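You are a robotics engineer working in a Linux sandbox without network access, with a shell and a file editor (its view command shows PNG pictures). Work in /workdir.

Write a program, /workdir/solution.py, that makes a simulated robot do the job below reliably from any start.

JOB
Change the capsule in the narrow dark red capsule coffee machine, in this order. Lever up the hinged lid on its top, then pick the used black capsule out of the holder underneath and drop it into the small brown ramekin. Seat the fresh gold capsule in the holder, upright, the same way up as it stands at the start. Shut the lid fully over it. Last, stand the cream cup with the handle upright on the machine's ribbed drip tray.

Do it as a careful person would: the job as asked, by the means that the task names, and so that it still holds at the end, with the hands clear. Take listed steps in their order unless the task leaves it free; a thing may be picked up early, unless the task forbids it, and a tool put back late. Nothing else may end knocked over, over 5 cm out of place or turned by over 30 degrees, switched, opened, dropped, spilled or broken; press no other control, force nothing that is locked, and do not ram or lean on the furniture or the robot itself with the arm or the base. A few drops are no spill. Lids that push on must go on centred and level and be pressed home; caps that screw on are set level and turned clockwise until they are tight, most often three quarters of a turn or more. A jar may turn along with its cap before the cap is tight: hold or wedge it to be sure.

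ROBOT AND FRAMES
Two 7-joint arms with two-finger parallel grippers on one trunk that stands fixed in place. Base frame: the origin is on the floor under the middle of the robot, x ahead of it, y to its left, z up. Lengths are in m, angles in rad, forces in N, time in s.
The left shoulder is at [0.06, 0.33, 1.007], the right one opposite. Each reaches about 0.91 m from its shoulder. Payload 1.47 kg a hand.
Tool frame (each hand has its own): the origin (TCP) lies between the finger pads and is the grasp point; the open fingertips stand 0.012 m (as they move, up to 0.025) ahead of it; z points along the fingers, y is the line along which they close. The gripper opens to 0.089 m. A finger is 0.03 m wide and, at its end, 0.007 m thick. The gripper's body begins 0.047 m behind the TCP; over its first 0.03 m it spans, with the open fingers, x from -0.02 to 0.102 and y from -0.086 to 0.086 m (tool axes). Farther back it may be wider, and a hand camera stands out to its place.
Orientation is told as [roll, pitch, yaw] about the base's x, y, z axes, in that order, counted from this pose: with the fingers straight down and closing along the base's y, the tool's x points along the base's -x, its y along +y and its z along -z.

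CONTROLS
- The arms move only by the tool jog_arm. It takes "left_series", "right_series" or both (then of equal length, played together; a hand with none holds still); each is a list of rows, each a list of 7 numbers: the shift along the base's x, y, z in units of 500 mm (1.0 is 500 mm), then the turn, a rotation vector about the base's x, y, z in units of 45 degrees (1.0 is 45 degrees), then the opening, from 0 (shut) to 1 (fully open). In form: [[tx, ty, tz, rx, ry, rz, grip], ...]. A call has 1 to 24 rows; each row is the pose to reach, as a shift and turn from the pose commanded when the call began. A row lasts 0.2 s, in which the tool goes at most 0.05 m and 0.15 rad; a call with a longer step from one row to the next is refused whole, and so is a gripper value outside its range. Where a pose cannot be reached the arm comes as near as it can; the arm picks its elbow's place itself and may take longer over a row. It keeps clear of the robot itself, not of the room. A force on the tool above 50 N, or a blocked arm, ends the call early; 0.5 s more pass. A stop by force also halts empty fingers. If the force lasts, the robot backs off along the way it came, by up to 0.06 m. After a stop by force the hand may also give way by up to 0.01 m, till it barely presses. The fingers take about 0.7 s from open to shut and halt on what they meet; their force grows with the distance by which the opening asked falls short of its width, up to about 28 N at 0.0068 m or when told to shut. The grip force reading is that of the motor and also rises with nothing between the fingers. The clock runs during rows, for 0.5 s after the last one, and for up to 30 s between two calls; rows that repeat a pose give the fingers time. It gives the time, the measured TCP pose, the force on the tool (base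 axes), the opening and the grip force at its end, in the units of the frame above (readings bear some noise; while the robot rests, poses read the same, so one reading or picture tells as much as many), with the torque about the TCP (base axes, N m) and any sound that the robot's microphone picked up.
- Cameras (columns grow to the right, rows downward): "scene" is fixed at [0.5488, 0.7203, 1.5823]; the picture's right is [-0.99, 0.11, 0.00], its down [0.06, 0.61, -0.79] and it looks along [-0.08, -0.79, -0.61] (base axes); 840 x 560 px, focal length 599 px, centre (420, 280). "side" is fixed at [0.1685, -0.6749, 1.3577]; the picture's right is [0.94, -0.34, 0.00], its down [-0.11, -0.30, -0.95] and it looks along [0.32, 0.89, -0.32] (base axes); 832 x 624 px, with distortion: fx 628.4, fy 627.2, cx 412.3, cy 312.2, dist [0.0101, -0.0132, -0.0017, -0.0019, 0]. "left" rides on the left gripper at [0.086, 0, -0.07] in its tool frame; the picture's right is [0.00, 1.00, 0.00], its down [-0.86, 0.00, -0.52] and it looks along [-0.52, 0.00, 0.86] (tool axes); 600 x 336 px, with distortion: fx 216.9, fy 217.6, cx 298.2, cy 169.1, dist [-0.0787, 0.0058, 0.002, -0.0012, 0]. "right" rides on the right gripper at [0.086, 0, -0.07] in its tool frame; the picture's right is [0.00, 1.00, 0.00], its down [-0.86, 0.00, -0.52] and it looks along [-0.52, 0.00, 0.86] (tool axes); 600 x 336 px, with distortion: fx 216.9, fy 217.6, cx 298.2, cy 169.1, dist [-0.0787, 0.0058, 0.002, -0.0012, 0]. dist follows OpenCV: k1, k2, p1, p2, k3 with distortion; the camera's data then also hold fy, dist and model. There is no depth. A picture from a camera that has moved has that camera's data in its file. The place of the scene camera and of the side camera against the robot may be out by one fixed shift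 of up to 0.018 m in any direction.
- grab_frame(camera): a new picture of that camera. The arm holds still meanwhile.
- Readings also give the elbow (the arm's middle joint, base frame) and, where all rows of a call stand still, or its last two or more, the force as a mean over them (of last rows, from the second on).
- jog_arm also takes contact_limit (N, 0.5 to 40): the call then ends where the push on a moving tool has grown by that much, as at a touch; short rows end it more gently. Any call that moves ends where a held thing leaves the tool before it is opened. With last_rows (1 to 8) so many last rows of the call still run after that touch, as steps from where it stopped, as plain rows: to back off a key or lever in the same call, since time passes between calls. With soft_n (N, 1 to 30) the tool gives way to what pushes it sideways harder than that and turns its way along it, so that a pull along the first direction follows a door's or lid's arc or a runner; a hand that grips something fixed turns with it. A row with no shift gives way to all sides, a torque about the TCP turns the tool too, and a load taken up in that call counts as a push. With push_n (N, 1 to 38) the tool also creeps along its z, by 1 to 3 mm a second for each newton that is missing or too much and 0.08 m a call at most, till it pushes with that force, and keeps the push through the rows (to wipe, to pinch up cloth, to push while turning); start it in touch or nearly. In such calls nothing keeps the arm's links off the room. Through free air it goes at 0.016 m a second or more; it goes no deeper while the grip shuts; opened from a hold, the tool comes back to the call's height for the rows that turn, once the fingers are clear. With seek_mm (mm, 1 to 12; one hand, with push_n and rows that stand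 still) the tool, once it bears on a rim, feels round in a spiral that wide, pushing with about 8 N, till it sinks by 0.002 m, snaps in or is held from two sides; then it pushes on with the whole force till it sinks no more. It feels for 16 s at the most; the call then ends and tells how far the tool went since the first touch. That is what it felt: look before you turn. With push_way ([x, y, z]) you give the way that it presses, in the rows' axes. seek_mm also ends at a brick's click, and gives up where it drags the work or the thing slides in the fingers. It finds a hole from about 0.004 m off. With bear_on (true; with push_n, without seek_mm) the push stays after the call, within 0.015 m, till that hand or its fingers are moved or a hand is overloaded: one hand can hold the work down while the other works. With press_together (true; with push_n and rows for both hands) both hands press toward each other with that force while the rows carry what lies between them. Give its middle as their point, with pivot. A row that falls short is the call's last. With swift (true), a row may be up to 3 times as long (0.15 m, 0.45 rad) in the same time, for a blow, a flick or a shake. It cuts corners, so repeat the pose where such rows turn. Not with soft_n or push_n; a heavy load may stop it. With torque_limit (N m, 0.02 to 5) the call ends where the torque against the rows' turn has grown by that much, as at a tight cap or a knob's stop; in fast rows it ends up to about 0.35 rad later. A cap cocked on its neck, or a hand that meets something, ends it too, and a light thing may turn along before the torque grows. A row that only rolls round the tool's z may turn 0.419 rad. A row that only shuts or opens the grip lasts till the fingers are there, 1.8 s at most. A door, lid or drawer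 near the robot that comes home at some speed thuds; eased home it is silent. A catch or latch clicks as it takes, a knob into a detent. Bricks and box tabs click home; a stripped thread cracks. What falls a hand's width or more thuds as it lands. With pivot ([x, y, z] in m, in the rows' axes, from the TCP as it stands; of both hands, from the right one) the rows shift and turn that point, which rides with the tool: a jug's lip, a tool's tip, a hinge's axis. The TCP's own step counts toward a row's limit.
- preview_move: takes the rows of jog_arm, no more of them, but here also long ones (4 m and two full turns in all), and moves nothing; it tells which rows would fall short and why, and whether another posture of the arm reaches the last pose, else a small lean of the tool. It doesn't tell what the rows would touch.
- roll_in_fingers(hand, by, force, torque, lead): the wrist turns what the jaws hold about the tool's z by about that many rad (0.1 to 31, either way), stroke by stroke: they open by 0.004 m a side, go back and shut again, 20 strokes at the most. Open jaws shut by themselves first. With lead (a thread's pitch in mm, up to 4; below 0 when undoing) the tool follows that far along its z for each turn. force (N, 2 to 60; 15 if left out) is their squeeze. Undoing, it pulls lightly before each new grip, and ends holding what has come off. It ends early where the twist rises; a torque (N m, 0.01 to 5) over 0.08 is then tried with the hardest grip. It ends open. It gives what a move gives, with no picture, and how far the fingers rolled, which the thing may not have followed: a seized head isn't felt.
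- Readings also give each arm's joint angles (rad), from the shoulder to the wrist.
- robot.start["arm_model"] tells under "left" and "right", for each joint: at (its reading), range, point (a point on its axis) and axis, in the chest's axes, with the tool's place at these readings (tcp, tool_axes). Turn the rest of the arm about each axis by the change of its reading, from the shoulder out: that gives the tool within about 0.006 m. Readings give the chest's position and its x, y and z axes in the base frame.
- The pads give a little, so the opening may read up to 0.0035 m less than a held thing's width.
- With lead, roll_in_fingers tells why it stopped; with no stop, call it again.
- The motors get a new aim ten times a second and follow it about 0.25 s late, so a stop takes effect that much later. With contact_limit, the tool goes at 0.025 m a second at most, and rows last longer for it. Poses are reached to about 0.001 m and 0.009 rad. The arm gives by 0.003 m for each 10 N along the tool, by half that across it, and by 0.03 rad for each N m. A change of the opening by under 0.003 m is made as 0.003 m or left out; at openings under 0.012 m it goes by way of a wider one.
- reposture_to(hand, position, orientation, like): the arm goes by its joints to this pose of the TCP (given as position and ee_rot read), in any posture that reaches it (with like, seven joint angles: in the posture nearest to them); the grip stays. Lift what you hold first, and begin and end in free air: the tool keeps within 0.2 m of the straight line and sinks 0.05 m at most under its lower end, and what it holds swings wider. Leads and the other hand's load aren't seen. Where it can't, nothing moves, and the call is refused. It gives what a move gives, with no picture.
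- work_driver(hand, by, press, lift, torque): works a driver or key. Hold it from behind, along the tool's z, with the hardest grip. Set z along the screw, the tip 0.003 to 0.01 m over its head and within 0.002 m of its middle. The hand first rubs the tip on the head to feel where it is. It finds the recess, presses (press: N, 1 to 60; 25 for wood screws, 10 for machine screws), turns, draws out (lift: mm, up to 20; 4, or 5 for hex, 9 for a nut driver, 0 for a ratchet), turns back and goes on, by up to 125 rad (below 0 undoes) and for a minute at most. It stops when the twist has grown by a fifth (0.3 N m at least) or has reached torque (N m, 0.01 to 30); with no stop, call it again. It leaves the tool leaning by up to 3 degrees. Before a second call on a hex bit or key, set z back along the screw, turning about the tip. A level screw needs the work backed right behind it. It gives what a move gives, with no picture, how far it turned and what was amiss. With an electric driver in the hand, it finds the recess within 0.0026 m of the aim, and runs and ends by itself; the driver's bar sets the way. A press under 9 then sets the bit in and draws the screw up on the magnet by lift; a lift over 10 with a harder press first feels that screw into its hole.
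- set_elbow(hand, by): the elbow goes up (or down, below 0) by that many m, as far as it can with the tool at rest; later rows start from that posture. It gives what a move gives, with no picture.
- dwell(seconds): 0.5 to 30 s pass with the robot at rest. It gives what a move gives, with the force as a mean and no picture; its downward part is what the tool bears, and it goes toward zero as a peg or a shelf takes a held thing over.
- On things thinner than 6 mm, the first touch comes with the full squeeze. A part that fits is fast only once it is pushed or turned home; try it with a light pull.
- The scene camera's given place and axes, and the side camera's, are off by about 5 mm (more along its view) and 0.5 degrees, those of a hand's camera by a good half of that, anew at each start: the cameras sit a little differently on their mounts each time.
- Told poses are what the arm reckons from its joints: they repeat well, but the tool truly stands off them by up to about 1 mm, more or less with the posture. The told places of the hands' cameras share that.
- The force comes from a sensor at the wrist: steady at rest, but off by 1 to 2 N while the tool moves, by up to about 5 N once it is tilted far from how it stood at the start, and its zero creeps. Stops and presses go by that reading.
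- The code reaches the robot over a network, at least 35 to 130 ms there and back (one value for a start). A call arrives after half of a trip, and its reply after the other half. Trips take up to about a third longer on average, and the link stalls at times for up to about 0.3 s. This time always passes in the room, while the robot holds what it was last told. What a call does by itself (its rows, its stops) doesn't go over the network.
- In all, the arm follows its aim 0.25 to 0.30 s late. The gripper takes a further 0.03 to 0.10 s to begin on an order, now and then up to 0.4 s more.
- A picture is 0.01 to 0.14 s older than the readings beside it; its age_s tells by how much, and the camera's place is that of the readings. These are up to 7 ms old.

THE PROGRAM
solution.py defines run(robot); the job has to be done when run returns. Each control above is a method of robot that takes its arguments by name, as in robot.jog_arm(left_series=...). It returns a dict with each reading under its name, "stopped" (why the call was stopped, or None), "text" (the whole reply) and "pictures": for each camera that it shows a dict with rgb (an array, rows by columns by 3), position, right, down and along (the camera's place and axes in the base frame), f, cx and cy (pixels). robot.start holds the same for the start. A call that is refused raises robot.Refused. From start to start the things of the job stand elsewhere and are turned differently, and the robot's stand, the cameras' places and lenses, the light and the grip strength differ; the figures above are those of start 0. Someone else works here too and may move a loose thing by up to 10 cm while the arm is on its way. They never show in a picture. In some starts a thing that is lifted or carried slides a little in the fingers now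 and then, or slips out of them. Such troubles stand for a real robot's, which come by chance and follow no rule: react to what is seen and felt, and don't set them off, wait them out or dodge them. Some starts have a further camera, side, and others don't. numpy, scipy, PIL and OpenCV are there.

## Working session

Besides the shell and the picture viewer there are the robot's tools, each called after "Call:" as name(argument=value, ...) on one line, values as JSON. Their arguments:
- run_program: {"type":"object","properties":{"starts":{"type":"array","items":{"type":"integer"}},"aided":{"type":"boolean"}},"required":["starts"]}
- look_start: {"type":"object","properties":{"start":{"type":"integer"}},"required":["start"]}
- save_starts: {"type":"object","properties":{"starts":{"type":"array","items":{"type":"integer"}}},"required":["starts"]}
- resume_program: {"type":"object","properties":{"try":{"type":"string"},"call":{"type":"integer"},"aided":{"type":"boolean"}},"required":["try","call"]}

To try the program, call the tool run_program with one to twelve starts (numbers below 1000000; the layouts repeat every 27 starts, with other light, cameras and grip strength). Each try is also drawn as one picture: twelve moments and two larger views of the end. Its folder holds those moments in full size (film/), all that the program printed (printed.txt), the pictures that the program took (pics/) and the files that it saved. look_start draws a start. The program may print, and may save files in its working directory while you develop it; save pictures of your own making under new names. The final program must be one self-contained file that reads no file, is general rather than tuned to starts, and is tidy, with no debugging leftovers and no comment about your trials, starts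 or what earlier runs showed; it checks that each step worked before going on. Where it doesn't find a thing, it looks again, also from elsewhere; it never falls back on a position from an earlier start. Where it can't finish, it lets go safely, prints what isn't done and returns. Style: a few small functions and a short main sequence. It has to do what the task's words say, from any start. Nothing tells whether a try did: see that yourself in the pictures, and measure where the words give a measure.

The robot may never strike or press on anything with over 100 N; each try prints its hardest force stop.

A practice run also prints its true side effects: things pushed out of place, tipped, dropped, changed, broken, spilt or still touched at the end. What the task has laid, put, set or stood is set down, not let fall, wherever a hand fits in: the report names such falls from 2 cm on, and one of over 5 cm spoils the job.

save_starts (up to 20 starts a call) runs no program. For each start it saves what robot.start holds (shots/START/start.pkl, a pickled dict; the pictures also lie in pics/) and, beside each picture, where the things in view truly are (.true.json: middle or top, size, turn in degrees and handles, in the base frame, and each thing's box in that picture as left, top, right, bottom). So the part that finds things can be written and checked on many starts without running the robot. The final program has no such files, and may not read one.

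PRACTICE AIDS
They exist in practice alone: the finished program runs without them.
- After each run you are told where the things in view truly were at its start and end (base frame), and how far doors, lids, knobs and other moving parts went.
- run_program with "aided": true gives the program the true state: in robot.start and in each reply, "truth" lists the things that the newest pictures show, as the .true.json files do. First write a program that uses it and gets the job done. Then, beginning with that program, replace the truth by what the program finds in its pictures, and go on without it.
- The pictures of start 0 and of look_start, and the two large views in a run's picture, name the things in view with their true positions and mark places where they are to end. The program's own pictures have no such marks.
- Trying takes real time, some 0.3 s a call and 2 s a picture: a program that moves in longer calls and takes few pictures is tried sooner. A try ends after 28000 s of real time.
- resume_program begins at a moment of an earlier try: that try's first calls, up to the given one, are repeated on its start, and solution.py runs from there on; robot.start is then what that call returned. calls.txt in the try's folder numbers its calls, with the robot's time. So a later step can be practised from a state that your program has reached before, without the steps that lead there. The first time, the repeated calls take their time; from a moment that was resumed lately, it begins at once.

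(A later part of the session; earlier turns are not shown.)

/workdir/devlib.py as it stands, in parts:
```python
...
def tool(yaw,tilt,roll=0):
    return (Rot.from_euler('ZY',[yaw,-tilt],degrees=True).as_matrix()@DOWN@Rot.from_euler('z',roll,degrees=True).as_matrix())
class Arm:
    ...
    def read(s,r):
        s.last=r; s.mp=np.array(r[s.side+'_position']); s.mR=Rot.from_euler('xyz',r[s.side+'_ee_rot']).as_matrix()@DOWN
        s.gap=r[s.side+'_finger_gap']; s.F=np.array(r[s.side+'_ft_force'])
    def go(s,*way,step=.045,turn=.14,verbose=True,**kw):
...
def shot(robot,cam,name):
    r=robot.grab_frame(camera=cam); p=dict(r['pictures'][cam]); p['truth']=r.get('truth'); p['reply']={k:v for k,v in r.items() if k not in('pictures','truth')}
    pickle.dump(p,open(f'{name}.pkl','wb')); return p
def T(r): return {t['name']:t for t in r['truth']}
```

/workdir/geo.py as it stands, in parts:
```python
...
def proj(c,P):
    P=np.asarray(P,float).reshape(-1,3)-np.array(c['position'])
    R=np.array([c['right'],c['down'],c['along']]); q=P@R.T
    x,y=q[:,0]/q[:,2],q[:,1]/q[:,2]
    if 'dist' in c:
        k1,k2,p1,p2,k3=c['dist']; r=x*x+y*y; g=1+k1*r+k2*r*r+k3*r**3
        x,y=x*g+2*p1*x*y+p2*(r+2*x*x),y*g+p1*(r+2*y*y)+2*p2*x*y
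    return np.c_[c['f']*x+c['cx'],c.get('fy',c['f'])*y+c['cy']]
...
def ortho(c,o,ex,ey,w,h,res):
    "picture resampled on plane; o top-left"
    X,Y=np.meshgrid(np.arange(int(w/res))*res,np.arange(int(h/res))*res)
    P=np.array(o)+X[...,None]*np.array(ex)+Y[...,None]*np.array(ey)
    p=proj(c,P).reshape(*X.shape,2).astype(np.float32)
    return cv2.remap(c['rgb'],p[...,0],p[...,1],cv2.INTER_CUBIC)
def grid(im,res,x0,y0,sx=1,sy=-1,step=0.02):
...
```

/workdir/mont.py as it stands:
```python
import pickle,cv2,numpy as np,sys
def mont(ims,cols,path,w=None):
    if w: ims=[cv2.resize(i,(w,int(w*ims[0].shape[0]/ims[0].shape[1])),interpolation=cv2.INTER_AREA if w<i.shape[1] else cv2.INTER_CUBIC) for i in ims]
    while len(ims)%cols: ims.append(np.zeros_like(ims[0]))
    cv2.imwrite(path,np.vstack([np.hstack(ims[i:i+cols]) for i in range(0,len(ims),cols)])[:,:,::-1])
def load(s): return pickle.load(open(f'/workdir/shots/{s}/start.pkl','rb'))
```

View /workdir/v/a.png

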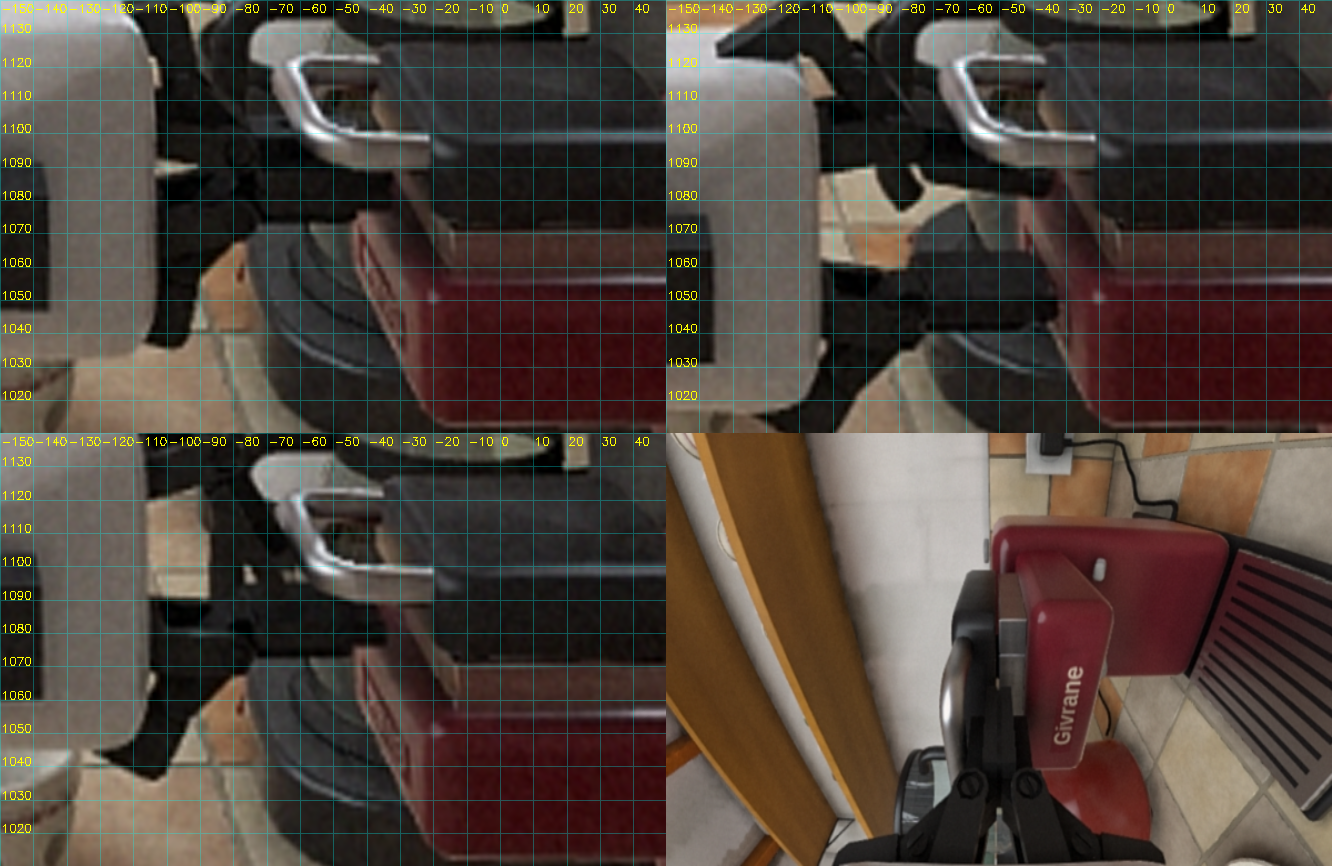

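```bash
cd /workdir; cat > t.py <<'E'
from mont import *
from geo import *
P=[pickle.load(open(f'runs/005_start1/s{i}.pkl','rb')) for i in (1,2)]
H=np.array([.635,.09,0])
o=[ortho(p,H+[-.14,0.0,1.15],[1,0,0],[0,0,-1],.14,.12,.0003) for p in P]
im=cv2.imread('runs/005_start1/film/'+sorted(__import__('os').listdir('runs/005_start1/film'))[-1])[:,:,::-1]
print(im.shape)
o.append(cv2.resize(im[170:330,430:610],o[0].shape[1::-1],interpolation=cv2.INTER_CUBIC))
mont([(255*(i/255.)**.45).astype(np.uint8) for i in o],3,'v/a.png')
E
python3 t.py
```

```text
(400, 640, 3)
```

View /workdir/v/a.png

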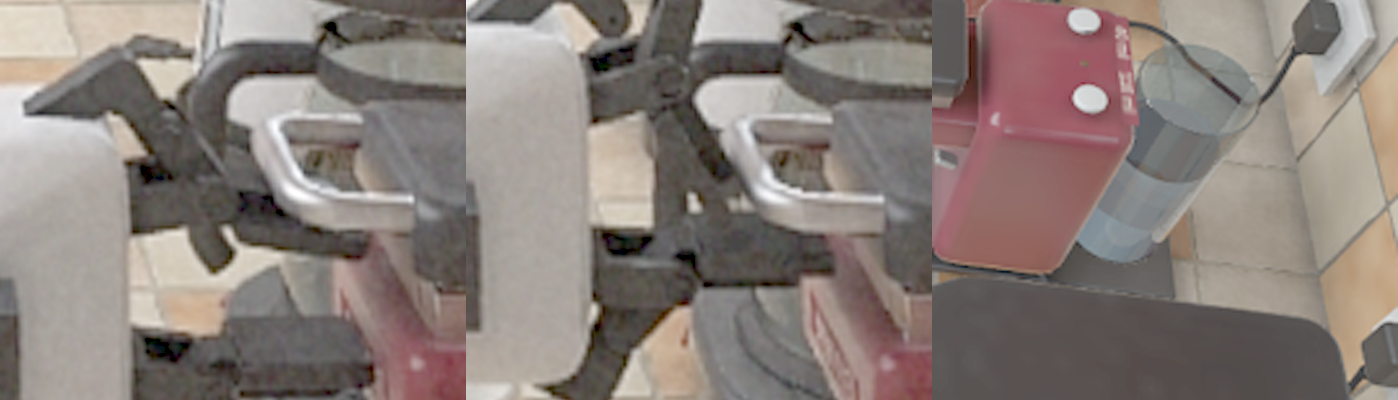

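```bash
cd /workdir; sed -i 's/if r\[.stopped.\] or np.linalg.norm(e)>.008:/if r["stopped"] or np.linalg.norm(e)>.03:/; s/r\[.stopped.\],\[ (k,r\[k\]) for k in r if .sound. in k\])/str(r["stopped"])[:40],[l[:100] for l in r["text"].split("\\n") if not l.startswith(("left_","right_","chest","t:","left j","right j","stopped"))])/' devlib.py
cat > e.py <<'E'
def run(robot):
    t=T(robot.start); H=np.array(t['capsule holder']['top']); L=Arm(robot,'left'); R=Arm(robot,'right')
    piv=H+[.043,0,.027]
    Q=tool(35,45); tip=H+[-.04,-.03,-.185]
    R.go(([.3,-.25,1.25],),(tip+[-.12,-.08,.12]-Q[:,2]*.025,Q,0),(tip+[0,0,.012]-Q[:,2]*.025+[0,0,.011],),verbose=False)
    R.go((R.p-[0,0,.025],),step=.003,contact_limit=4)
    R.go((None,),(None,),(None,),(None,),(None,),(None,),(None,),(None,),push_n=25,push_way=[0,0,-1],bear_on=True)
    def lid(a,back=0):
        bar=piv+Rot.from_euler('y',a,degrees=True).apply([-.113,0,.006]); Q=tool(0,80-a*.55,-90)
        return bar-Q[:,2]*(.011+back),Q
    L.go((H+[-.2,0.03,.15],tool(0,40,0)),(*lid(0,.06),.35),(*lid(0),.35),(*lid(0),0))
    for a in range(2,21,2):
        r=L.go(lid(a),verbose=False); print(a,T(r)['capsule machine lid']['now'],L.F,np.round((L.mp-L.p)*1e3,1),r['right_ft_force'],[l[:100] for l in r["text"].split("\n") if not l.startswith(("left_","right_","chest","t:","left j","right j"))])
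    shot(robot,'scene','s0')
    for a in range(30,81,10):
        r=L.go(lid(a-5),lid(a),verbose=False); print(a,T(r)['capsule machine lid']['now'],L.F,np.round((L.mp-L.p)*1e3,1))
    R.read(r); R.p=R.mp
    R.go((R.p+[0,0,.03],),(tip+[-.14,-.1,.12],),([.3,-.3,1.15],))
    L.go((*lid(80),.35)); L.go(lid(80,.05)); shot(robot,'side','s1');shot(robot,'scene','s2')
    L.go((H+[-.1,0,.12],tool(0,25,0),1))
    r=L.go((H+[-.05,0,.1],tool(0,10,0),1)); shot(robot,'left','m1')
    r=L.go((H+[-.03,0,.08],tool(0,15,0),1)); p=shot(robot,'left','m2')
    r=L.go((H+[-.03,0,.05],tool(0,30,0),1)); p=shot(robot,'left','m3')
E
cat devlib.py e.py > solution.py
```

```text
(no output)
```

Call:
run_program(starts=[1], aided=true)

```text
start 1: the program ran to its end; ended at 41 s after 33 calls; force stops 0; side effects: none; picture: runs/006_start1/film.png
truly, at the start (base frame, m): capsule machine lid middle [0.623, 0.09, 1.097], turned to -0.0 degrees (shut 0.0, open 80.0); ramekin middle [0.391, 0.012, 0.881], turned 68.0 degrees; coffee capsule middle [0.46, 0.235, 0.877], turned 180.0 degrees; capsule holder top [0.635, 0.09, 1.065], turned -90.0 degrees; breakfast cup middle [0.479, -0.139, 0.898], turned -61.0 degrees; capsule machine drip tray top [0.622, 0.09, 0.88], turned -90.0 degrees
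truly, at the end (base frame, m): capsule machine lid middle [0.675, 0.091, 1.147], turned to 80.0 degrees (shut 0.0, open 80.0); coffee capsule middle [0.637, 0.092, 1.078], turned 180.0 degrees; ramekin middle [0.391, 0.012, 0.881], turned 68.0 degrees; coffee capsule middle [0.46, 0.235, 0.877], turned 180.0 degrees; capsule holder top [0.637, 0.092, 1.065], turned -90.0 degrees; breakfast cup middle [0.479, -0.139, 0.898], turned -61.0 degrees; capsule machine drip tray top [0.624, 0.092, 0.88], turned -90.0 degrees; capsule machine power switch middle [0.682, 0.051, 1.0], turned to 0.1 degrees (shut 0.0, open 50.0); long coffee button middle [0.762, 0.055, 1.091], slid to -0.0 (shut 0.0, open 0.003); espresso button middle [0.762, 0.127, 1.091], slid to -0.0 (shut 0.0, open 0.003); capsule coffee machine middle [0.724, 0.091, 0.972], turned -90.0 degrees; clear water tank middle [0.845, 0.091, 0.972], turned -90.0 degrees; capsule dish middle [0.5, 0.24, 0.871], turned 180.0 degrees; blender jug middle [0.72, 0.365, 1.113], turned -90.0 degrees; blender lid middle [0.72, 0.39, 1.222], turned -90.0 degrees; blender drive middle [0.72, 0.39, 1.006], turned to 0.0 degrees (shut 0.0, open 180.0)
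truly, parts that move: capsule machine lid turns from 0 (shut) to 80 (open) degrees: -0 at the start, -0 to 80 on the way, 80 at the end; capsule machine power switch turns from 0 (shut) to 50 (open) degrees: 0 at the start, 0 to 0.1 on the way, 0.1 at the end; long coffee button slides from 0 (shut) to 3 (open) mm: -0 at the start, -0 to -0 on the way, -0 at the end; espresso button slides from 0 (shut) to 3 (open) mm: -0 at the start, -0 to -0 on the way, -0 at the end; candle drawer slides from 0 (shut) to 328 (open) mm: 0 at the start, 0 to 0 on the way, 0 at the end; blender speed dial turns from 0 (shut) to 120 (open) degrees: 0 at the start, 0 to 0 on the way, 0 at the end; coffee machine lid turns from 0 (shut) to 100 (open) degrees: -0 at the start, -0 to -0 on the way, -0 at the end; blender drive turns from 0 (shut) to 180 (open) degrees: 0 at the start, 0 to 0 on the way, 0 at the end
right t 5.9 p [0.581  0.05   0.9076] err [ 0.5  0.1 11.9] 0.0 F [ 0.9 -0.8 -0.7] gap 0.0 22.0 q [ 0.68  0.37 -0.13  2.13 -0.43 -0.16 -2.72] stopped in row 8 (right hand): the force []
right t 8.2 p [0.5808 0.0499 0.9074] err [-0.2 -0.1 -0.2] 1.3 F [-10.7  -9.8  25. ] gap 0.0 22.2 q [ 0.72  0.38 -0.18  2.14 -0.43 -0.2  -2.71] None []
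left t 13.7 p [0.5533 0.0897 1.1008] err [-0.9 -0.3  0.9] 0.2 F [-1.1 -0.5  0.8] gap 0.0096 27.9 q [-0.98 -1.04  1.24  2.52 -0.41 -0.37 -0.24] None []
2 0.0 [-0.3 -0.5 -8.1] [-1.  -0.3 -3. ] [-10.8, -9.7, 25.2] []
4 0.1 [  0.5   0.1 -18.2] [-0.4  1.  -6.8] [-8.8, -7.6, 24.3] []
6 0.1 [ -0.8   0.5 -22.8] [ -0.5   1.4 -10.6] [-8.4, -6.9, 24.2] []
8 0.1 [ -0.1   1.8 -28.3] [ -0.4   1.7 -14.3] [-7.6, -6.1, 23.9] []
10 12.3 [ 5.9  3.7 -1.1] [1.5 2.  5. ] [-7.0, -5.5, 23.8] []
12 13.8 [ 2.9  1.8 -1.8] [1.6 2.2 4.2] [-6.0, -5.4, 24.0] []
14 15.4 [ 4.   2.1 -3.3] [1.4 2.4 3.3] [-6.4, -5.6, 24.1] []
16 17.7 [ 4.4  1.8 -2.7] [1.7 2.2 4. ] [-6.3, -5.6, 24.1] []
18 19.5 [ 4.6  1.4 -3.3] [1.6 2.4 3.4] [-5.6, -5.1, 23.7] []
20 21.4 [ 4.5  1.8 -3.3] [1.5 2.3 3.2] [-6.1, -5.4, 23.9] []
30 31.1 [ 2.2  1.5 -3.8] [1.5 2.2 2.5]
40 40.5 [ 1.4  1.7 -3.2] [0.8 2.2 1.6]
50 50.3 [-0.5  2.9 -2.2] [0.6 2.3 1.4]
60 60.4 [-1.   3.1 -2.2] [0.8 2.4 1.5]
70 69.9 [-1.5  3.2 -1. ] [0.1 2.3 1.4]
80 80.0 [-2.3  3.3 -1. ] [0.4 2.1 1.6]
right t 31.6 p [ 0.2975 -0.3014  1.1279] err [ -2.5  -1.4 -22.1] 0.1 F [ 0.1 -0.9 -1.2] gap 0.0 22.2 q [ 0.98 -1.74 -0.41  2.69 -0.61  1.37 -3.  ] None []
left t 33.4 p [0.6582 0.0919 1.2148] err [0.4 1.9 1.6] 0.7 F [ 0.1 -0.4  0. ] gap 0.0312 0.0 q [-0.27  0.29  0.93  1.31 -0.61  1.14 -0.9 ] None []
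left t 34.5 p [0.6286 0.0895 1.2539] err [ 0.2 -0.5  0.2] 0.3 F [ 0.1 -0.4  0. ] gap 0.0312 0.0 q [-0.28  0.23  0.95  1.26 -0.56  1.23 -0.91] None []
left t 37.6 p [0.5354 0.0901 1.1844] err [ 0.4  0.1 -0.6] 0.3 F [ 0.2 -0.5  0. ] gap 0.0888 0.0 q [-0.42 -0.14  0.9   1.66 -0.1   1.19 -2.63] None []
left t 38.6 p [0.5846 0.0892 1.1657] err [-0.4 -0.8  0.7] 0.2 F [-0.5 -0.1  0.4] gap 0.0888 0.1 q [-0.18  0.42  0.96  1.12 -0.45  1.61 -2.49] None []
left t 39.5 p [0.6047 0.0899 1.1457] err [-0.3 -0.1  0.7] 0.3 F [ 0.2 -0.3  0.2] gap 0.0888 0.0 q [-0.27  0.4   1.    1.26 -0.49  1.46 -2.47] None []
left t 40.6 p [0.6049 0.0912 1.1142] err [-0.1  1.2 -0.8] 0.3 F [ 0.   0.1 -0.4] gap 0.0888 0.1 q [-0.52  0.09  1.05  1.74 -0.41  0.93 -2.45] None []
```

```bash
cd /workdir; cut -c1-190 runs/006_start1/printed.txt | head -22
```

```text
right t 5.9 p [0.581  0.05   0.9076] err [ 0.5  0.1 11.9] 0.0 F [ 0.9 -0.8 -0.7] gap 0.0 22.0 q [ 0.68  0.37 -0.13  2.13 -0.43 -0.16 -2.72] stopped in row 8 (right hand): the force []
right t 8.2 p [0.5808 0.0499 0.9074] err [-0.2 -0.1 -0.2] 1.3 F [-10.7  -9.8  25. ] gap 0.0 22.2 q [ 0.72  0.38 -0.18  2.14 -0.43 -0.2  -2.71] None []
left t 13.7 p [0.5533 0.0897 1.1008] err [-0.9 -0.3  0.9] 0.2 F [-1.1 -0.5  0.8] gap 0.0096 27.9 q [-0.98 -1.04  1.24  2.52 -0.41 -0.37 -0.24] None []
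2 0.0 [-0.3 -0.5 -8.1] [-1.  -0.3 -3. ] [-10.8, -9.7, 25.2] []
4 0.1 [  0.5   0.1 -18.2] [-0.4  1.  -6.8] [-8.8, -7.6, 24.3] []
6 0.1 [ -0.8   0.5 -22.8] [ -0.5   1.4 -10.6] [-8.4, -6.9, 24.2] []
8 0.1 [ -0.1   1.8 -28.3] [ -0.4   1.7 -14.3] [-7.6, -6.1, 23.9] []
10 12.3 [ 5.9  3.7 -1.1] [1.5 2.  5. ] [-7.0, -5.5, 23.8] []
12 13.8 [ 2.9  1.8 -1.8] [1.6 2.2 4.2] [-6.0, -5.4, 24.0] []
14 15.4 [ 4.   2.1 -3.3] [1.4 2.4 3.3] [-6.4, -5.6, 24.1] []
16 17.7 [ 4.4  1.8 -2.7] [1.7 2.2 4. ] [-6.3, -5.6, 24.1] []
18 19.5 [ 4.6  1.4 -3.3] [1.6 2.4 3.4] [-5.6, -5.1, 23.7] []
20 21.4 [ 4.5  1.8 -3.3] [1.5 2.3 3.2] [-6.1, -5.4, 23.9] []
30 31.1 [ 2.2  1.5 -3.8] [1.5 2.2 2.5]
40 40.5 [ 1.4  1.7 -3.2] [0.8 2.2 1.6]
50 50.3 [-0.5  2.9 -2.2] [0.6 2.3 1.4]
60 60.4 [-1.   3.1 -2.2] [0.8 2.4 1.5]
70 69.9 [-1.5  3.2 -1. ] [0.1 2.3 1.4]
80 80.0 [-2.3  3.3 -1. ] [0.4 2.1 1.6]
right t 31.6 p [ 0.2975 -0.3014  1.1279] err [ -2.5  -1.4 -22.1] 0.1 F [ 0.1 -0.9 -1.2] gap 0.0 22.2 q [ 0.98 -1.74 -0.41  2.69 -0.61  1.37 -3.  ] None []
left t 33.4 p [0.6582 0.0919 1.2148] err [0.4 1.9 1.6] 0.7 F [ 0.1 -0.4  0. ] gap 0.0312 0.0 q [-0.27  0.29  0.93  1.31 -0.61  1.14 -0.9 ] None []
left t 34.5 p [0.6286 0.0895 1.2539] err [ 0.2 -0.5  0.2] 0.3 F [ 0.1 -0.4  0. ] gap 0.0312 0.0 q [-0.28  0.23  0.95  1.26 -0.56  1.23 -0.91] None []
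```

```bash
cd /workdir; cat > t.py <<'E'
from mont import *
from geo import *
D='runs/006_start1/'
P=[pickle.load(open(D+f'm{i}.pkl','rb')) for i in (1,2,3)]
S=[pickle.load(open(D+f's{i}.pkl','rb')) for i in (0,1,2)]
H=np.array([.637,.092,0])
g=lambda i:(255*(i/255.)**.7).astype(np.uint8)
o=[g(cv2.resize(p['rgb'][::-1,::-1][:,132:468],(500,500),interpolation=cv2.INTER_CUBIC)) for p in P]
o+=[g(grid(ortho(P[0],H+[.05,.05,1.08],[0,-1,0],[-1,0,0],.1,.1,.0002),.0002,.05,.05,sx=-1,step=.01))]
o+=[g(grid(ortho(S[1],H+[-.08,0.0,1.22],[1,0,0],[0,0,-1],.2,.2,.0004),.0004,-.08,1.22,step=.02))]
o+=[cv2.resize(S[0]['rgb'][100:500,150:550],(500,500))]
mont(o,3,'v/a.png')
E
python3 t.py
```

```text
(no output)
```

View /workdir/v/a.png

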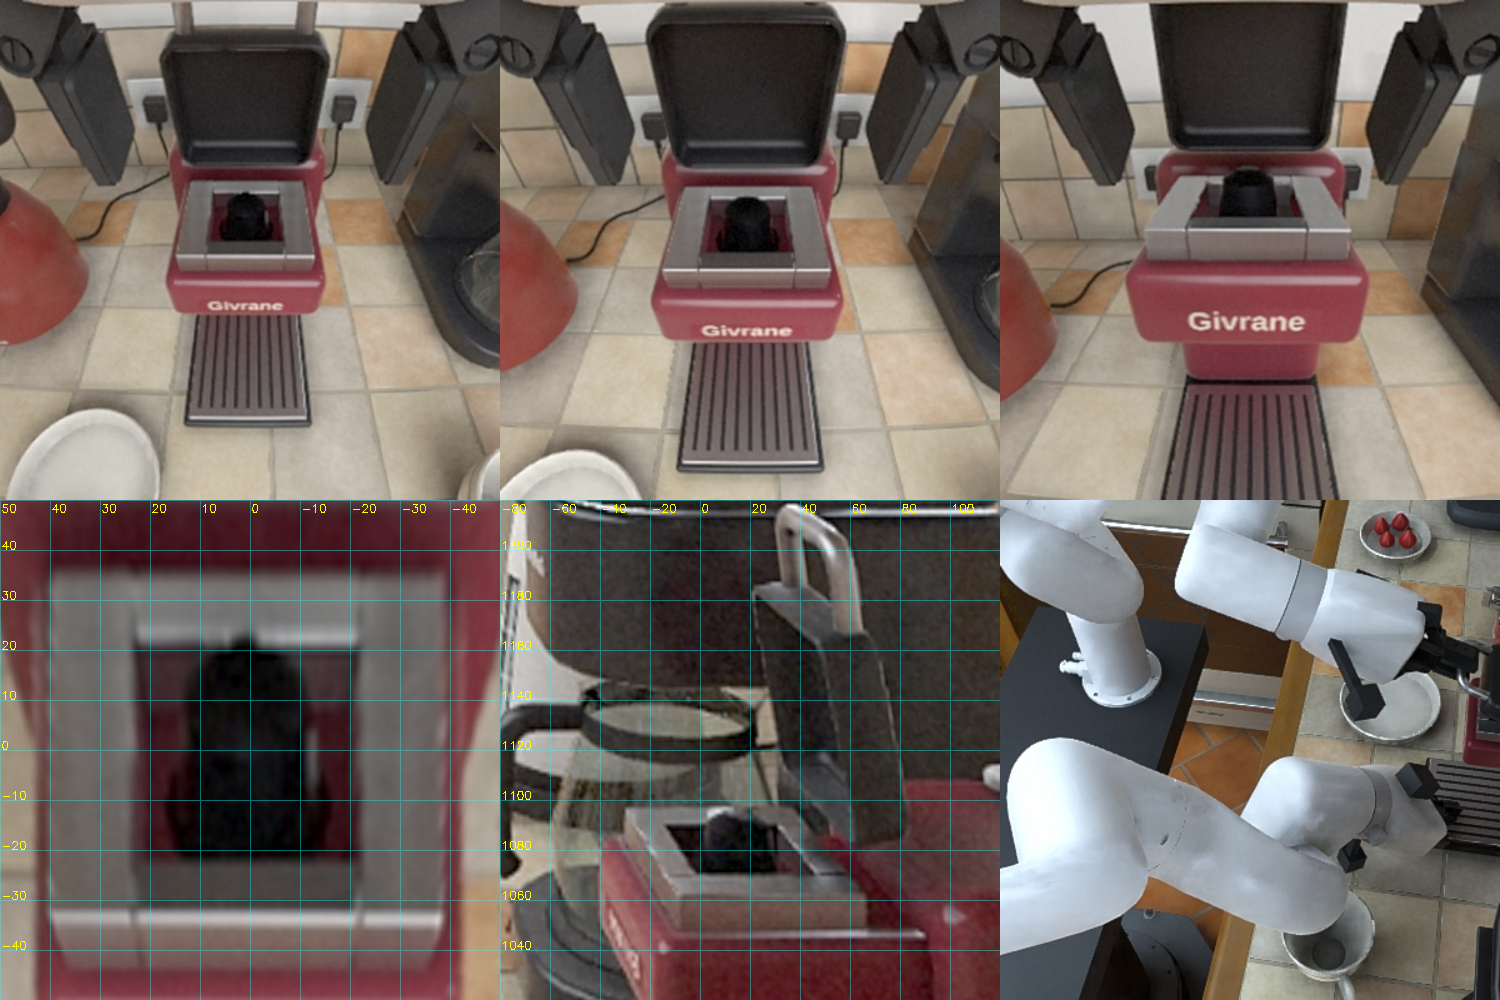

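```bash
cd /workdir; cat > e.py <<'E'
def caps(r): return [(t['centre'],t['tilt'],t['foot_top_z']) for t in r['truth'] if t['name']=='coffee capsule']
def run(robot):
    H=np.array([.637,.092,0]); L=Arm(robot,'left')
    Q=tool(0,30)
    L.go((H+[-.02,0,1.135],Q,.45),(H+[-.0015,0,1.12],),verbose=False); shot(robot,'left','m0')
    L.go((H+[-.0015,0,1.10],),step=.002,contact_limit=2)
    L.go((L.p+[0,0,.001],)); L.go((None,None,0)); shot(robot,'left','m1')
    L.go((L.p+[0,0,.03],),step=.01); p=shot(robot,'left','m2'); print(caps(p))
    ram=np.array([.391,.012,.86])
    L.go((H+[-.15,0,1.14],),(ram+[0,0,.15],tool(-10,10))); p=shot(robot,'left','m3'); print(caps(p))
    L.go((ram+[0,0,.06],)); p=shot(robot,'left','m4'); print(caps(p))
    L.go((None,None,.42));L.go((ram+[0,0,.15],)); p=shot(robot,'left','m5'); print(caps(p))
    g=np.array([.46,.235,.864])
    L.go((g+[-.04,0,.12],Q,1)); shot(robot,'left','g0')
    L.go((g+[-.0015,0,.045],Q,1)); shot(robot,'left','g1')
    L.go((None,None,.45),(None,None,0));L.go((L.p+[0,0,.02],),step=.01); p=shot(robot,'left','g2'); print(caps(p))
    L.go((g+[0,0,.2],),(H+[-.14,0,1.14],),(H+[-.0015,0,1.135],)); p=shot(robot,'left','g3'); print(caps(p))
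    L.go((H+[-.0015,0,1.105],),step=.002,contact_limit=2)
    L.go((None,None,.45));L.go((H+[-.02,0,1.135],)); p=shot(robot,'left','g4'); print(caps(p))
E
cat devlib.py e.py > solution.py
```

```text
(no output)
```

Call:
resume_program(try="runs/006_start1", call=33, aided=true)

```text
start 1: the program ran to its end; ended at 69 s after 28 calls; force stops 0; side effects: none; picture: runs/007_start1/film.png
truly, at the start (base frame, m): capsule machine lid middle [0.623, 0.09, 1.097], turned to -0.0 degrees (shut 0.0, open 80.0); ramekin middle [0.391, 0.012, 0.881], turned 68.0 degrees; coffee capsule middle [0.46, 0.235, 0.877], turned 180.0 degrees; capsule holder top [0.635, 0.09, 1.065], turned -90.0 degrees; breakfast cup middle [0.479, -0.139, 0.898], turned -61.0 degrees; capsule machine drip tray top [0.622, 0.09, 0.88], turned -90.0 degrees
truly, at the end (base frame, m): capsule machine lid middle [0.675, 0.091, 1.147], turned to 80.0 degrees (shut 0.0, open 80.0); coffee capsule middle [0.383, 0.016, 0.877], turned 153.0 degrees; ramekin middle [0.391, 0.012, 0.881], turned 68.0 degrees; coffee capsule middle [0.638, 0.092, 1.078], turned -180.0 degrees; capsule holder top [0.637, 0.092, 1.065], turned -90.0 degrees; breakfast cup middle [0.479, -0.139, 0.898], turned -61.0 degrees; capsule machine drip tray top [0.624, 0.092, 0.88], turned -90.0 degrees; capsule machine power switch middle [0.682, 0.051, 1.0], turned to 0.1 degrees (shut 0.0, open 50.0); espresso button middle [0.762, 0.127, 1.091], slid to -0.0 (shut 0.0, open 0.003); long coffee button middle [0.762, 0.055, 1.091], slid to -0.0 (shut 0.0, open 0.003); capsule coffee machine middle [0.724, 0.091, 0.972], turned -90.0 degrees; clear water tank middle [0.845, 0.091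, 0.972], turned -90.0 degrees; blender jug middle [0.72, 0.365, 1.113], turned -90.0 degrees; blender lid middle [0.72, 0.39, 1.222], turned -90.0 degrees; capsule dish middle [0.5, 0.24, 0.871], turned 180.0 degrees; blender drive middle [0.72, 0.39, 1.006], turned to 0.0 degrees (shut 0.0, open 180.0)
truly, parts that move: capsule machine lid turns from 0 (shut) to 80 (open) degrees: -0 at the start, -0 to 80 on the way, 80 at the end; capsule machine power switch turns from 0 (shut) to 50 (open) degrees: 0 at the start, 0 to 0.1 on the way, 0.1 at the end; long coffee button slides from 0 (shut) to 3 (open) mm: -0 at the start, -0 to -0 on the way, -0 at the end; espresso button slides from 0 (shut) to 3 (open) mm: -0 at the start, -0 to -0 on the way, -0 at the end; candle drawer slides from 0 (shut) to 328 (open) mm: 0 at the start, 0 to 0 on the way, 0 at the end; blender speed dial turns from 0 (shut) to 120 (open) degrees: 0 at the start, 0 to 0 on the way, 0 at the end; coffee machine lid turns from 0 (shut) to 100 (open) degrees: -0 at the start, -0 to -0 on the way, -0 at the end; blender drive turns from 0 (shut) to 180 (open) degrees: 0 at the start, 0 to 0 on the way, 0 at the end
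1  1.63 -0.56  0.97 -2.4 ] None []
left t 47.6 p [0.636  0.0916 1.1383] err [0.3 0.5 0. ] 0.1 F [ 0.1 -0.2 -0.1] gap 0.0243 27.9 q [-0.41  0.25  1.01  1.54 -0.55  1.05 -2.43] None []
[([0.637, 0.091, 1.109], 0, [1.095, 1.122]), ([0.46, 0.235, 0.877], 0, [0.864, 0.891])]
left t 50.1 p [0.391  0.0121 1.0093] err [ 0.   0.1 -0.7] 0.2 F [0.  0.  0.1] gap 0.0243 28.2 q [-0.28 -0.32  0.99  2.13  0.21  1.04 -2.7 ] None []
[([0.382, 0.014, 0.981], 20, [0.962, 1.0]), ([0.46, 0.235, 0.877], 0, [0.864, 0.891])]
left t 51.5 p [0.3911 0.0127 0.9195] err [ 0.1  0.7 -0.5] 0.4 F [ 0.  -0.1 -0.2] gap 0.0243 28.1 q [-0.37 -0.18  1.15  2.31  0.1   0.76 -2.6 ] None []
[([0.382, 0.014, 0.891], 20, [0.872, 0.911]), ([0.46, 0.235, 0.877], 0, [0.864, 0.891])]
left t 53.0 p [0.391  0.0127 0.9195] err [ 0.   0.7 -0.5] 0.4 F [ 0.  -0.1 -0.1] gap 0.0372 0.1 q [-0.37 -0.18  1.15  2.31  0.1   0.76 -2.6 ] None []
left t 54.2 p [0.3911 0.0123 1.0102] err [0.1 0.3 0.2] 0.5 F [ 0.3 -0.3  0. ] gap 0.0372 0.1 q [-0.29 -0.33  0.99  2.14  0.22  1.04 -2.72] None []
[([0.383, 0.016, 0.877], 0, [0.864, 0.891]), ([0.46, 0.235, 0.877], 0, [0.864, 0.891])]
left t 56.2 p [0.4196 0.2352 0.984 ] err [-0.4  0.2  0. ] 0.3 F [-0.1 -0.4  0. ] gap 0.0888 0.0 q [ 0.13 -0.72  0.2   2.79 -0.05  0.55 -2.8 ] None []
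left t 57.3 p [0.4585 0.2349 0.9088] err [ 0.  -0.1 -0.2] 0.4 F [ 0.  -0.5 -0.1] gap 0.0888 0.1 q [-0.02 -0.38  0.29  2.8  -0.18  0.2  -2.7 ] None []
left t 59.0 p [0.4585 0.235  0.9089] err [ 0.   0.  -0.1] 0.4 F [-0.1 -0.3  0.2] gap 0.0237 27.7 q [-0.02 -0.38  0.29  2.81 -0.18  0.2  -2.7 ] None []
left t 60.2 p [0.4591 0.2355 0.9286] err [ 0.6  0.5 -0.4] 0.4 F [ 0.  -0.3 -0.2] gap 0.0237 27.7 q [ 0.03 -0.43  0.24  2.78 -0.15  0.28 -2.74] None []
[([0.461, 0.236, 0.898], 0, [0.884, 0.911])]
left t 63.4 p [0.6366 0.0921 1.1345] err [ 1.1  0.1 -0.5] 0.4 F [ 0.  -0.5 -0.3] gap 0.0225 28.1 q [ 0.08  0.16  0.43  1.57 -0.37  0.98 -2.52] None []
[([0.638, 0.092, 1.102], 1, [1.088, 1.116])]
left t 67.1 p [0.6361 0.0922 1.1112] err [0.6 0.2 6.2] 0.4 F [0.  0.  0.3] gap 0.0225 27.8 q [ 0.07  0.15  0.42  1.64 -0.38  0.92 -2.5 ] stopped in row 15 (left hand): the force []
left t 68.1 p [0.6361 0.0922 1.1111] err [ 0.   0.  -0.1] 0.0 F [-0.1 -0.2 -0.1] gap 0.0399 0.1 q [ 0.07  0.15  0.42  1.64 -0.38  0.92 -2.5 ] None []
left t 69.0 p [0.6161 0.0926 1.1345] err [-0.9  0.6 -0.5] 0.0 F [ 0.1 -0.2 -0.1] gap 0.0399 0.1 q [ 0.07  0.09  0.43  1.65 -0.34  0.96 -2.52] None []
[([0.638, 0.092, 1.078], 0, [1.065, 1.092])]
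```

```bash
cd /workdir; head -4 runs/007_start1/printed.txt | cut -c1-170; cat > t.py <<'E'
from mont import *
from geo import *
D='runs/007_start1/'
L=lambda n:pickle.load(open(D+n+'.pkl','rb'))
g=lambda i:(255*(i/255.)**.7).astype(np.uint8)
o=[g(cv2.resize(L(n)['rgb'][::-1,::-1][30:250,190:410],(400,400),interpolation=cv2.INTER_CUBIC)) for n in ['m1','m2','m3','m5','g0','g1','g2','g3','g4']]
o+=[g(grid(ortho(L('g1'),[.46,.235+.025,.904],[0,-1,0],[0,0,-1],.05,.05,.000125),.000125,.025,.04,sx=-1,step=.005))]
mont(o,5,'v/a.png')
E
python3 t.py
```

```text
left t 44.3 p [0.6357 0.0911 1.1073] err [ 0.2 -0.9  7.3] 0.1 F [ 0.2 -0.1  0.4] gap 0.0396 0.1 q [-0.43  0.24  1.01  1.64 -0.56  0.96 -2.4 ] stopped in row 9 (left hand)
left t 45.1 p [0.6366 0.0915 1.1079] err [ 0.9  0.4 -0.4] 0.0 F [ 0.2 -0.4  0. ] gap 0.0396 0.1 q [-0.43  0.25  1.01  1.63 -0.56  0.97 -2.4 ] None []
left t 46.1 p [0.6366 0.0915 1.108 ] err [ 0.9  0.4 -0.3] 0.0 F [ 0.3 -0.2  0.3] gap 0.0243 27.9 q [-0.43  0.25  1.01  1.63 -0.56  0.97 -2.4 ] None []
left t 47.6 p [0.636  0.0916 1.1383] err [0.3 0.5 0. ] 0.1 F [ 0.1 -0.2 -0.1] gap 0.0243 27.9 q [-0.41  0.25  1.01  1.54 -0.55  1.05 -2.43] None []
```

View /workdir/v/a.png

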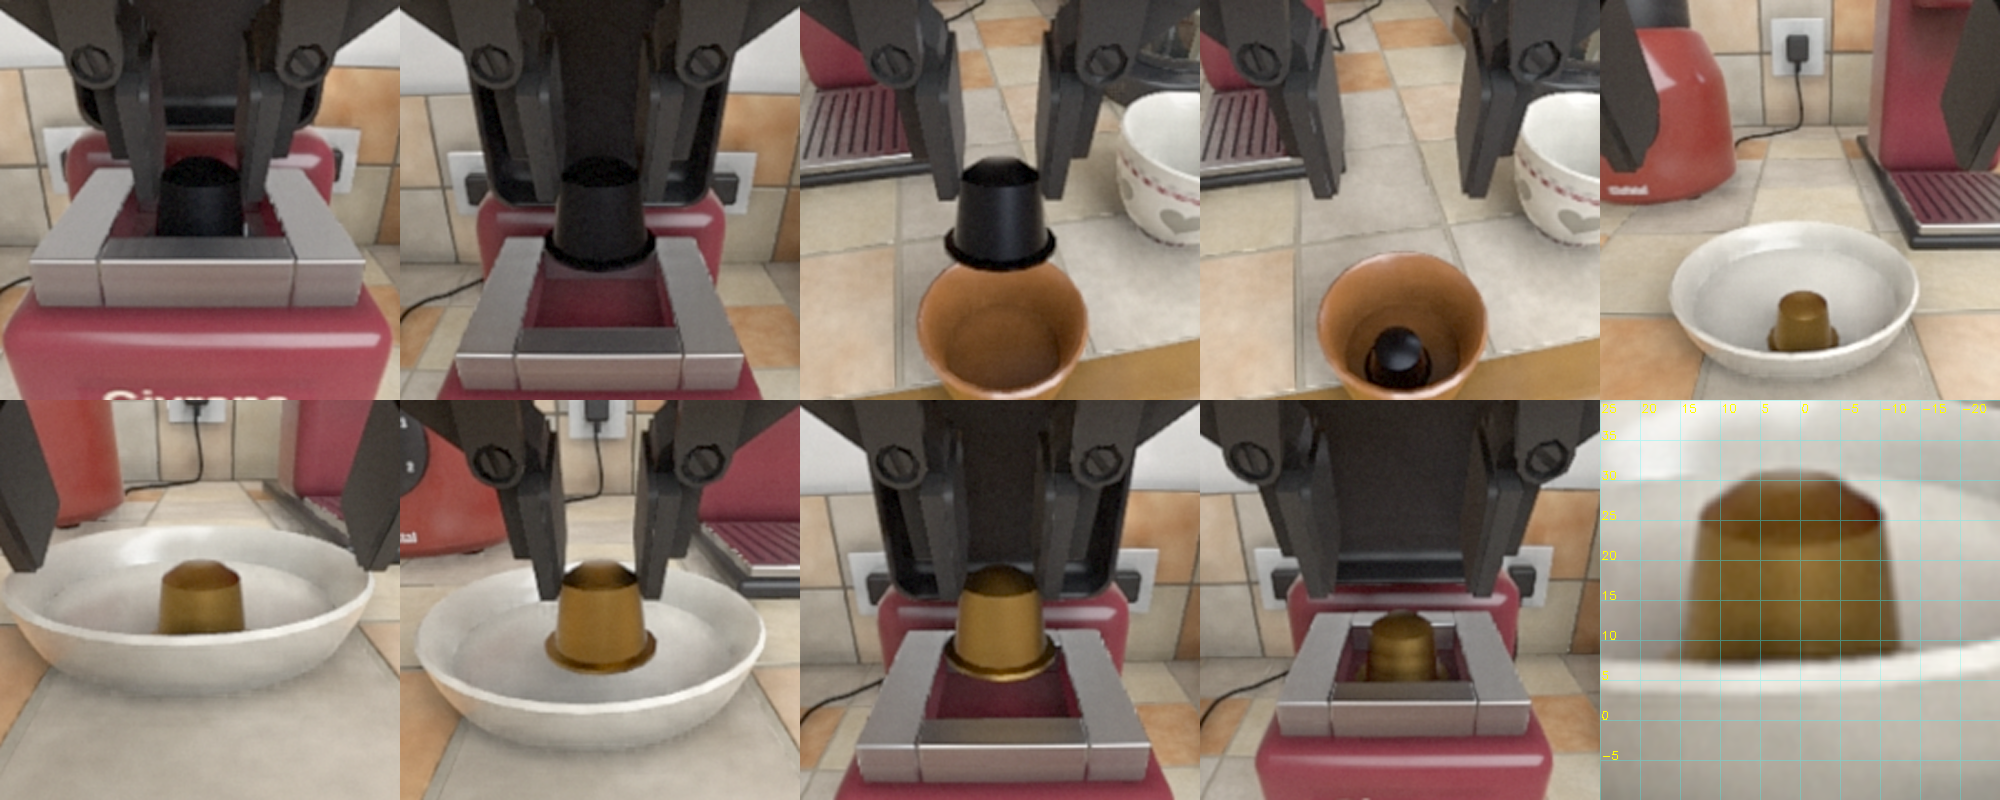

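```bash
cd /workdir; cat > e.py <<'E'
def cup(r): return [(t['centre'],t['tilt'],t['yaw'],t['foot_top_z']) for t in r['truth'] if t['name']=='breakfast cup']
def run(robot):
    H=np.array([.637,.092,1.065]); L=Arm(robot,'left'); R=Arm(robot,'right')
    piv=H+[.043,0,.027]
    def lid(a,back=0):
        bar=piv+Rot.from_euler('y',a,degrees=True).apply([-.113,0,.006]); Q=tool(0,70-a*.45,-90)
        return bar-Q[:,2]*(.011+back),Q
    L.go((H+[-.08,0,.16],tool(0,34)),(*lid(80,.04),.35),(*lid(80),.35),(*lid(80),0),verbose=False)
    r=L.go(*[lid(a) for a in range(76,9,-6)]);print(T(r)['capsule machine lid']['now'])
    for a in range(8,-13,-2):
        r=L.go(lid(a),verbose=False); print(a,T(r)['capsule machine lid']['now'],L.F,np.round((L.mp-L.p)*1e3,1),L.gap,[l[:100] for l in r["text"].split("\n") if not l.startswith(("left_","right_","chest","t:","left j","right j"))])
    for a in (-4,0,2,4):
        r=L.go(lid(a),verbose=False); print(a,T(r)['capsule machine lid']['now'],L.F)
    L.go(lid(0),(*lid(0),.35),verbose=False); L.go(lid(0,.06),([.42,.3,1.25],tool(0,20)),verbose=False)
    c=np.array([.470,-.123,.937]); Q=tool(30,50); e=lambda a:np.array([np.cos(np.radians(a)),np.sin(np.radians(a)),0])
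    off=.045*e(120)-.008*e(30)+[0,0,-.002]
    R.go(([.4,-.2,1.12],tool(10,20),1),(c+off+[-.04,-.02,.08],Q,1)); shot(robot,'right','c0')
    R.go((None,None,.35),(c+off+[0,0,.04],),(c+off,)); shot(robot,'right','c1'); F0=R.F
    R.go((None,None,0)); r=R.go((c+off+[0,0,.03],),step=.01); p=shot(robot,'right','c2'); print(cup(p),R.F-F0,r['right_torque'])
    t=H*[1,1,0]+[-.02,0,.957]
    R.go((t+off+[-.10,-.06,.012],),(t+off+[0,0,.012],),step=.02);p=shot(robot,'right','c3'); print(cup(p)); shot(robot,'side','s0');shot(robot,'scene','s1')
    R.go((t+off+[0,0,-.012],),step=.002,contact_limit=3);p=shot(robot,'right','c4'); print(cup(p))
    R.go((None,None,.3)); R.go((R.p-.06*Q[:,2],),step=.015);R.go((R.p-.06*Q[:,2],None,1));p=shot(robot,'right','c5'); print(cup(p))
E
cat devlib.py e.py > solution.py
```

```text
(no output)
```

Call:
resume_program(try="runs/007_start1", call=61, aided=true)

```text
start 1: the program ran to its end; ended at 113 s after 36 calls; force stops 0; side effects: none; picture: runs/008_start1/film.png
truly, at the start (base frame, m): capsule machine lid middle [0.623, 0.09, 1.097], turned to -0.0 degrees (shut 0.0, open 80.0); ramekin middle [0.391, 0.012, 0.881], turned 68.0 degrees; coffee capsule middle [0.46, 0.235, 0.877], turned 180.0 degrees; capsule holder top [0.635, 0.09, 1.065], turned -90.0 degrees; breakfast cup middle [0.479, -0.139, 0.898], turned -61.0 degrees; capsule machine drip tray top [0.622, 0.09, 0.88], turned -90.0 degrees
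truly, at the end (base frame, m): capsule machine lid middle [0.625, 0.092, 1.097], turned to -0.0 degrees (shut 0.0, open 80.0); coffee capsule middle [0.379, 0.012, 0.877], turned 172.0 degrees; ramekin middle [0.39, 0.012, 0.881], turned 68.0 degrees; coffee capsule middle [0.637, 0.092, 1.078], turned 180.0 degrees; capsule holder top [0.638, 0.092, 1.065], turned -90.0 degrees; breakfast cup middle [0.614, 0.085, 0.918], turned -60.0 degrees; capsule machine drip tray top [0.625, 0.092, 0.88], turned -90.0 degrees; capsule machine power switch middle [0.682, 0.052, 1.0], turned to 0.1 degrees (shut 0.0, open 50.0); capsule coffee machine middle [0.725, 0.091, 0.972], turned -90.0 degrees; capsule dish middle [0.5, 0.24, 0.871], turned 180.0 degrees; long coffee button middle [0.762, 0.055, 1.091], slid to -0.0 (shut 0.0, open 0.003); espresso button middle [0.763, 0.127, 1.091], slid to -0.0 (shut 0.0, open 0.003); blender lid middle [0.72, 0.39, 1.222], turned -90.0 degrees; blender speed dial middle [0.627, 0.39, 0.945], turned to 0.0 degrees (shut 0.0, open 120.0); clear water tank middle [0.845, 0.091, 0.972], turned -90.0 degrees; blender jug middle [0.72, 0.365, 1.113], turned -90.0 degrees
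truly, parts that move: capsule machine lid turns from 0 (shut) to 80 (open) degrees: -0 at the start, -0 to 80 on the way, -0 at the end; capsule machine power switch turns from 0 (shut) to 50 (open) degrees: 0.1 at the start, 0.1 to 0.1 on the way, 0.1 at the end; long coffee button slides from 0 (shut) to 3 (open) mm: -0 at the start, -0 to -0 on the way, -0 at the end; espresso button slides from 0 (shut) to 3 (open) mm: -0 at the start, -0 to -0 on the way, -0 at the end; blender drive turns from 0 (shut) to 180 (open) degrees: 0 at the start, 0 to 0 on the way, 0 at the end; coffee machine lid turns from 0 (shut) to 100 (open) degrees: -0 at the start, -0 to -0 on the way, -0 at the end; candle drawer slides from 0 (shut) to 328 (open) mm: 0 at the start, 0 to 0 on the way, 0 at the end; coffee machine switch turns from -7 (shut) to 7 (open) degrees: -7 at the start, -7 to -7 on the way, -7 at the end
left t 77.3 p [0.5593 0.0915 1.123 ] err [-0.4 -0.5  0.9] 0.4 F [0.8 0.3 1.5] gap 0.0096 28.0 q [-0.22 -0.33  0.64  2.27 -1.28  0.27  0.04] None []
10.2
8 8.2 [1.1 0.3 0.7] [-0.6 -0.6  1. ] 0.0096 []
6 6.1 [-0.7  0.3  1.9] [-0.6 -0.4  0.8] 0.0096 []
4 4.2 [ 0.3 -0.5  1.1] [-0.4 -0.6  1. ] 0.0096 []
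2 2.5 [-0.1 -0.3  2. ] [-0.5 -0.6  1.5] 0.0096 []
0 2.3 [-0.5  0.3  6.9] [-0.3 -0.6  4.9] 0.0096 []
-2 2.2 [-1.7  1.1 11.5] [-0.2 -0.6  8.5] 0.0096 []
-4 2.0 [-2.7  1.6 15.8] [-0.  -0.5 11.9] 0.0096 []
-6 1.9 [-4.2  2.2 20.6] [-0.1 -0.6 15.5] 0.0096 []
-8 1.7 [-5.1  2.7 25.1] [-0.3 -0.6 19.1] 0.0096 []
-10 1.6 [-6.9  3.5 28.7] [-0.5 -0.5 22.4] 0.0096 []
-12 -0.0 [-6.   1.1 29.3] [-0.4 -2.8 23.2] 0.0096 ['heard: click']
-4 -0.0 [ 3.1 -3.4 11.6]
0 -0.0 [ 5.5 -4.2  0.3]
2 0.0 [ 4.  -4.  -4.8]
4 0.0 [ 3.8 -2.8 -9.7]
right t 97.1 p [ 0.4007 -0.1086  1.0145] err [ 0.1 -0.6 -0.5] 0.1 F [ 0.6 -1.2 -1.2] gap 0.0888 0.0 q [ 1.   -0.76 -0.55  2.81 -1.25  0.29 -2.15] None []
right t 99.8 p [ 0.4404 -0.0888  0.9344] err [-0.2 -0.8 -0.6] 0.1 F [ 0.2 -1.3 -0.9] gap 0.0309 0.0 q [ 1.27 -0.34 -0.86  2.57 -2.22  0.13 -1.16] None []
right t 100.8 p [ 0.4406 -0.089   0.9345] err [ 0.  -1.  -0.5] 0.2 F [ 0.1 -2.1  0.8] gap 0.012 27.3 q [ 1.26 -0.34 -0.85  2.57 -2.22  0.13 -1.17] None []
right t 102.5 p [ 0.4398 -0.0884  0.9651] err [-0.8 -0.4  0.1] 0.1 F [ 0.2 -1.1 -3. ] gap 0.0111 27.9 q [ 1.02 -0.37 -0.64  2.6  -1.92  0.06 -1.46] None []
[([0.471, -0.134, 0.921], 7, -65.0, [0.875, 0.968])] [ 0.   0.2 -2.1] [0.2, -0.03, 0.12]
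right t 106.3 p [0.5863 0.1268 0.9669] err [-1.3 -0.2 -0.1] 0.1 F [ 0.5 -0.8 -2.5] gap 0.0111 28.0 q [ 0.85  0.41 -0.23  1.85 -0.95  0.04 -2.05] None []
[([0.617, 0.081, 0.923], 7, -65.0, [0.876, 0.969])]
right t 108.1 p [0.5869 0.1264 0.9624] err [-0.7 -0.6 19.4] 0.1 F [ 0.7 -1.3 -1. ] gap 0.0111 27.7 q [ 0.87  0.42 -0.25  1.85 -0.97  0.03 -2.03] stopped in row 5 (right hand): the force []
[([0.617, 0.081, 0.919], 7, -65.0, [0.873, 0.965])]
right t 110.0 p [0.588  0.1264 0.9627] err [1.1 0.  0.3] 0.0 F [ 0.2 -0.9 -1. ] gap 0.0264 0.4 q [ 0.86  0.42 -0.25  1.85 -0.96  0.03 -2.03] None []
right t 111.4 p [0.547  0.1037 1.0014] err [-0.1  0.3  0.4] 0.2 F [ 0.3 -1.6 -1. ] gap 0.0264 0.1 q [ 0.88  0.22 -0.22  2.01 -0.98  0.09 -2.04] None []
right t 112.4 p [0.5081 0.0804 1.039 ] err [ 0.8 -0.  -0.5] 0.1 F [ 0.  -1.3 -1.5] gap 0.0888 0.2 q [ 0.87  0.02 -0.18  2.15 -0.92  0.17 -2.12] None []
[([0.614, 0.085, 0.918], 0, -60.0, [0.88, 0.957])]
```

```bash
cd /workdir; cat > t.py <<'E'
from mont import *
from geo import *
D='runs/008_start1/'
L=lambda n:pickle.load(open(D+n+'.pkl','rb'))
o=[L(n)['rgb'][::-1,::-1] for n in ['c0','c2','c3','c5']]
for n in ('s0','s1'):
    p=L(n);x,y=proj(p,[.56,.08,.98])[0]; o.append(cv2.resize(cv2.getRectSubPix(p['rgb'],(340,190),(x,y)),(600,336),interpolation=cv2.INTER_CUBIC))
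mont(o,3,'v/a.png')
E
python3 t.py
```

```text
(no output)
```

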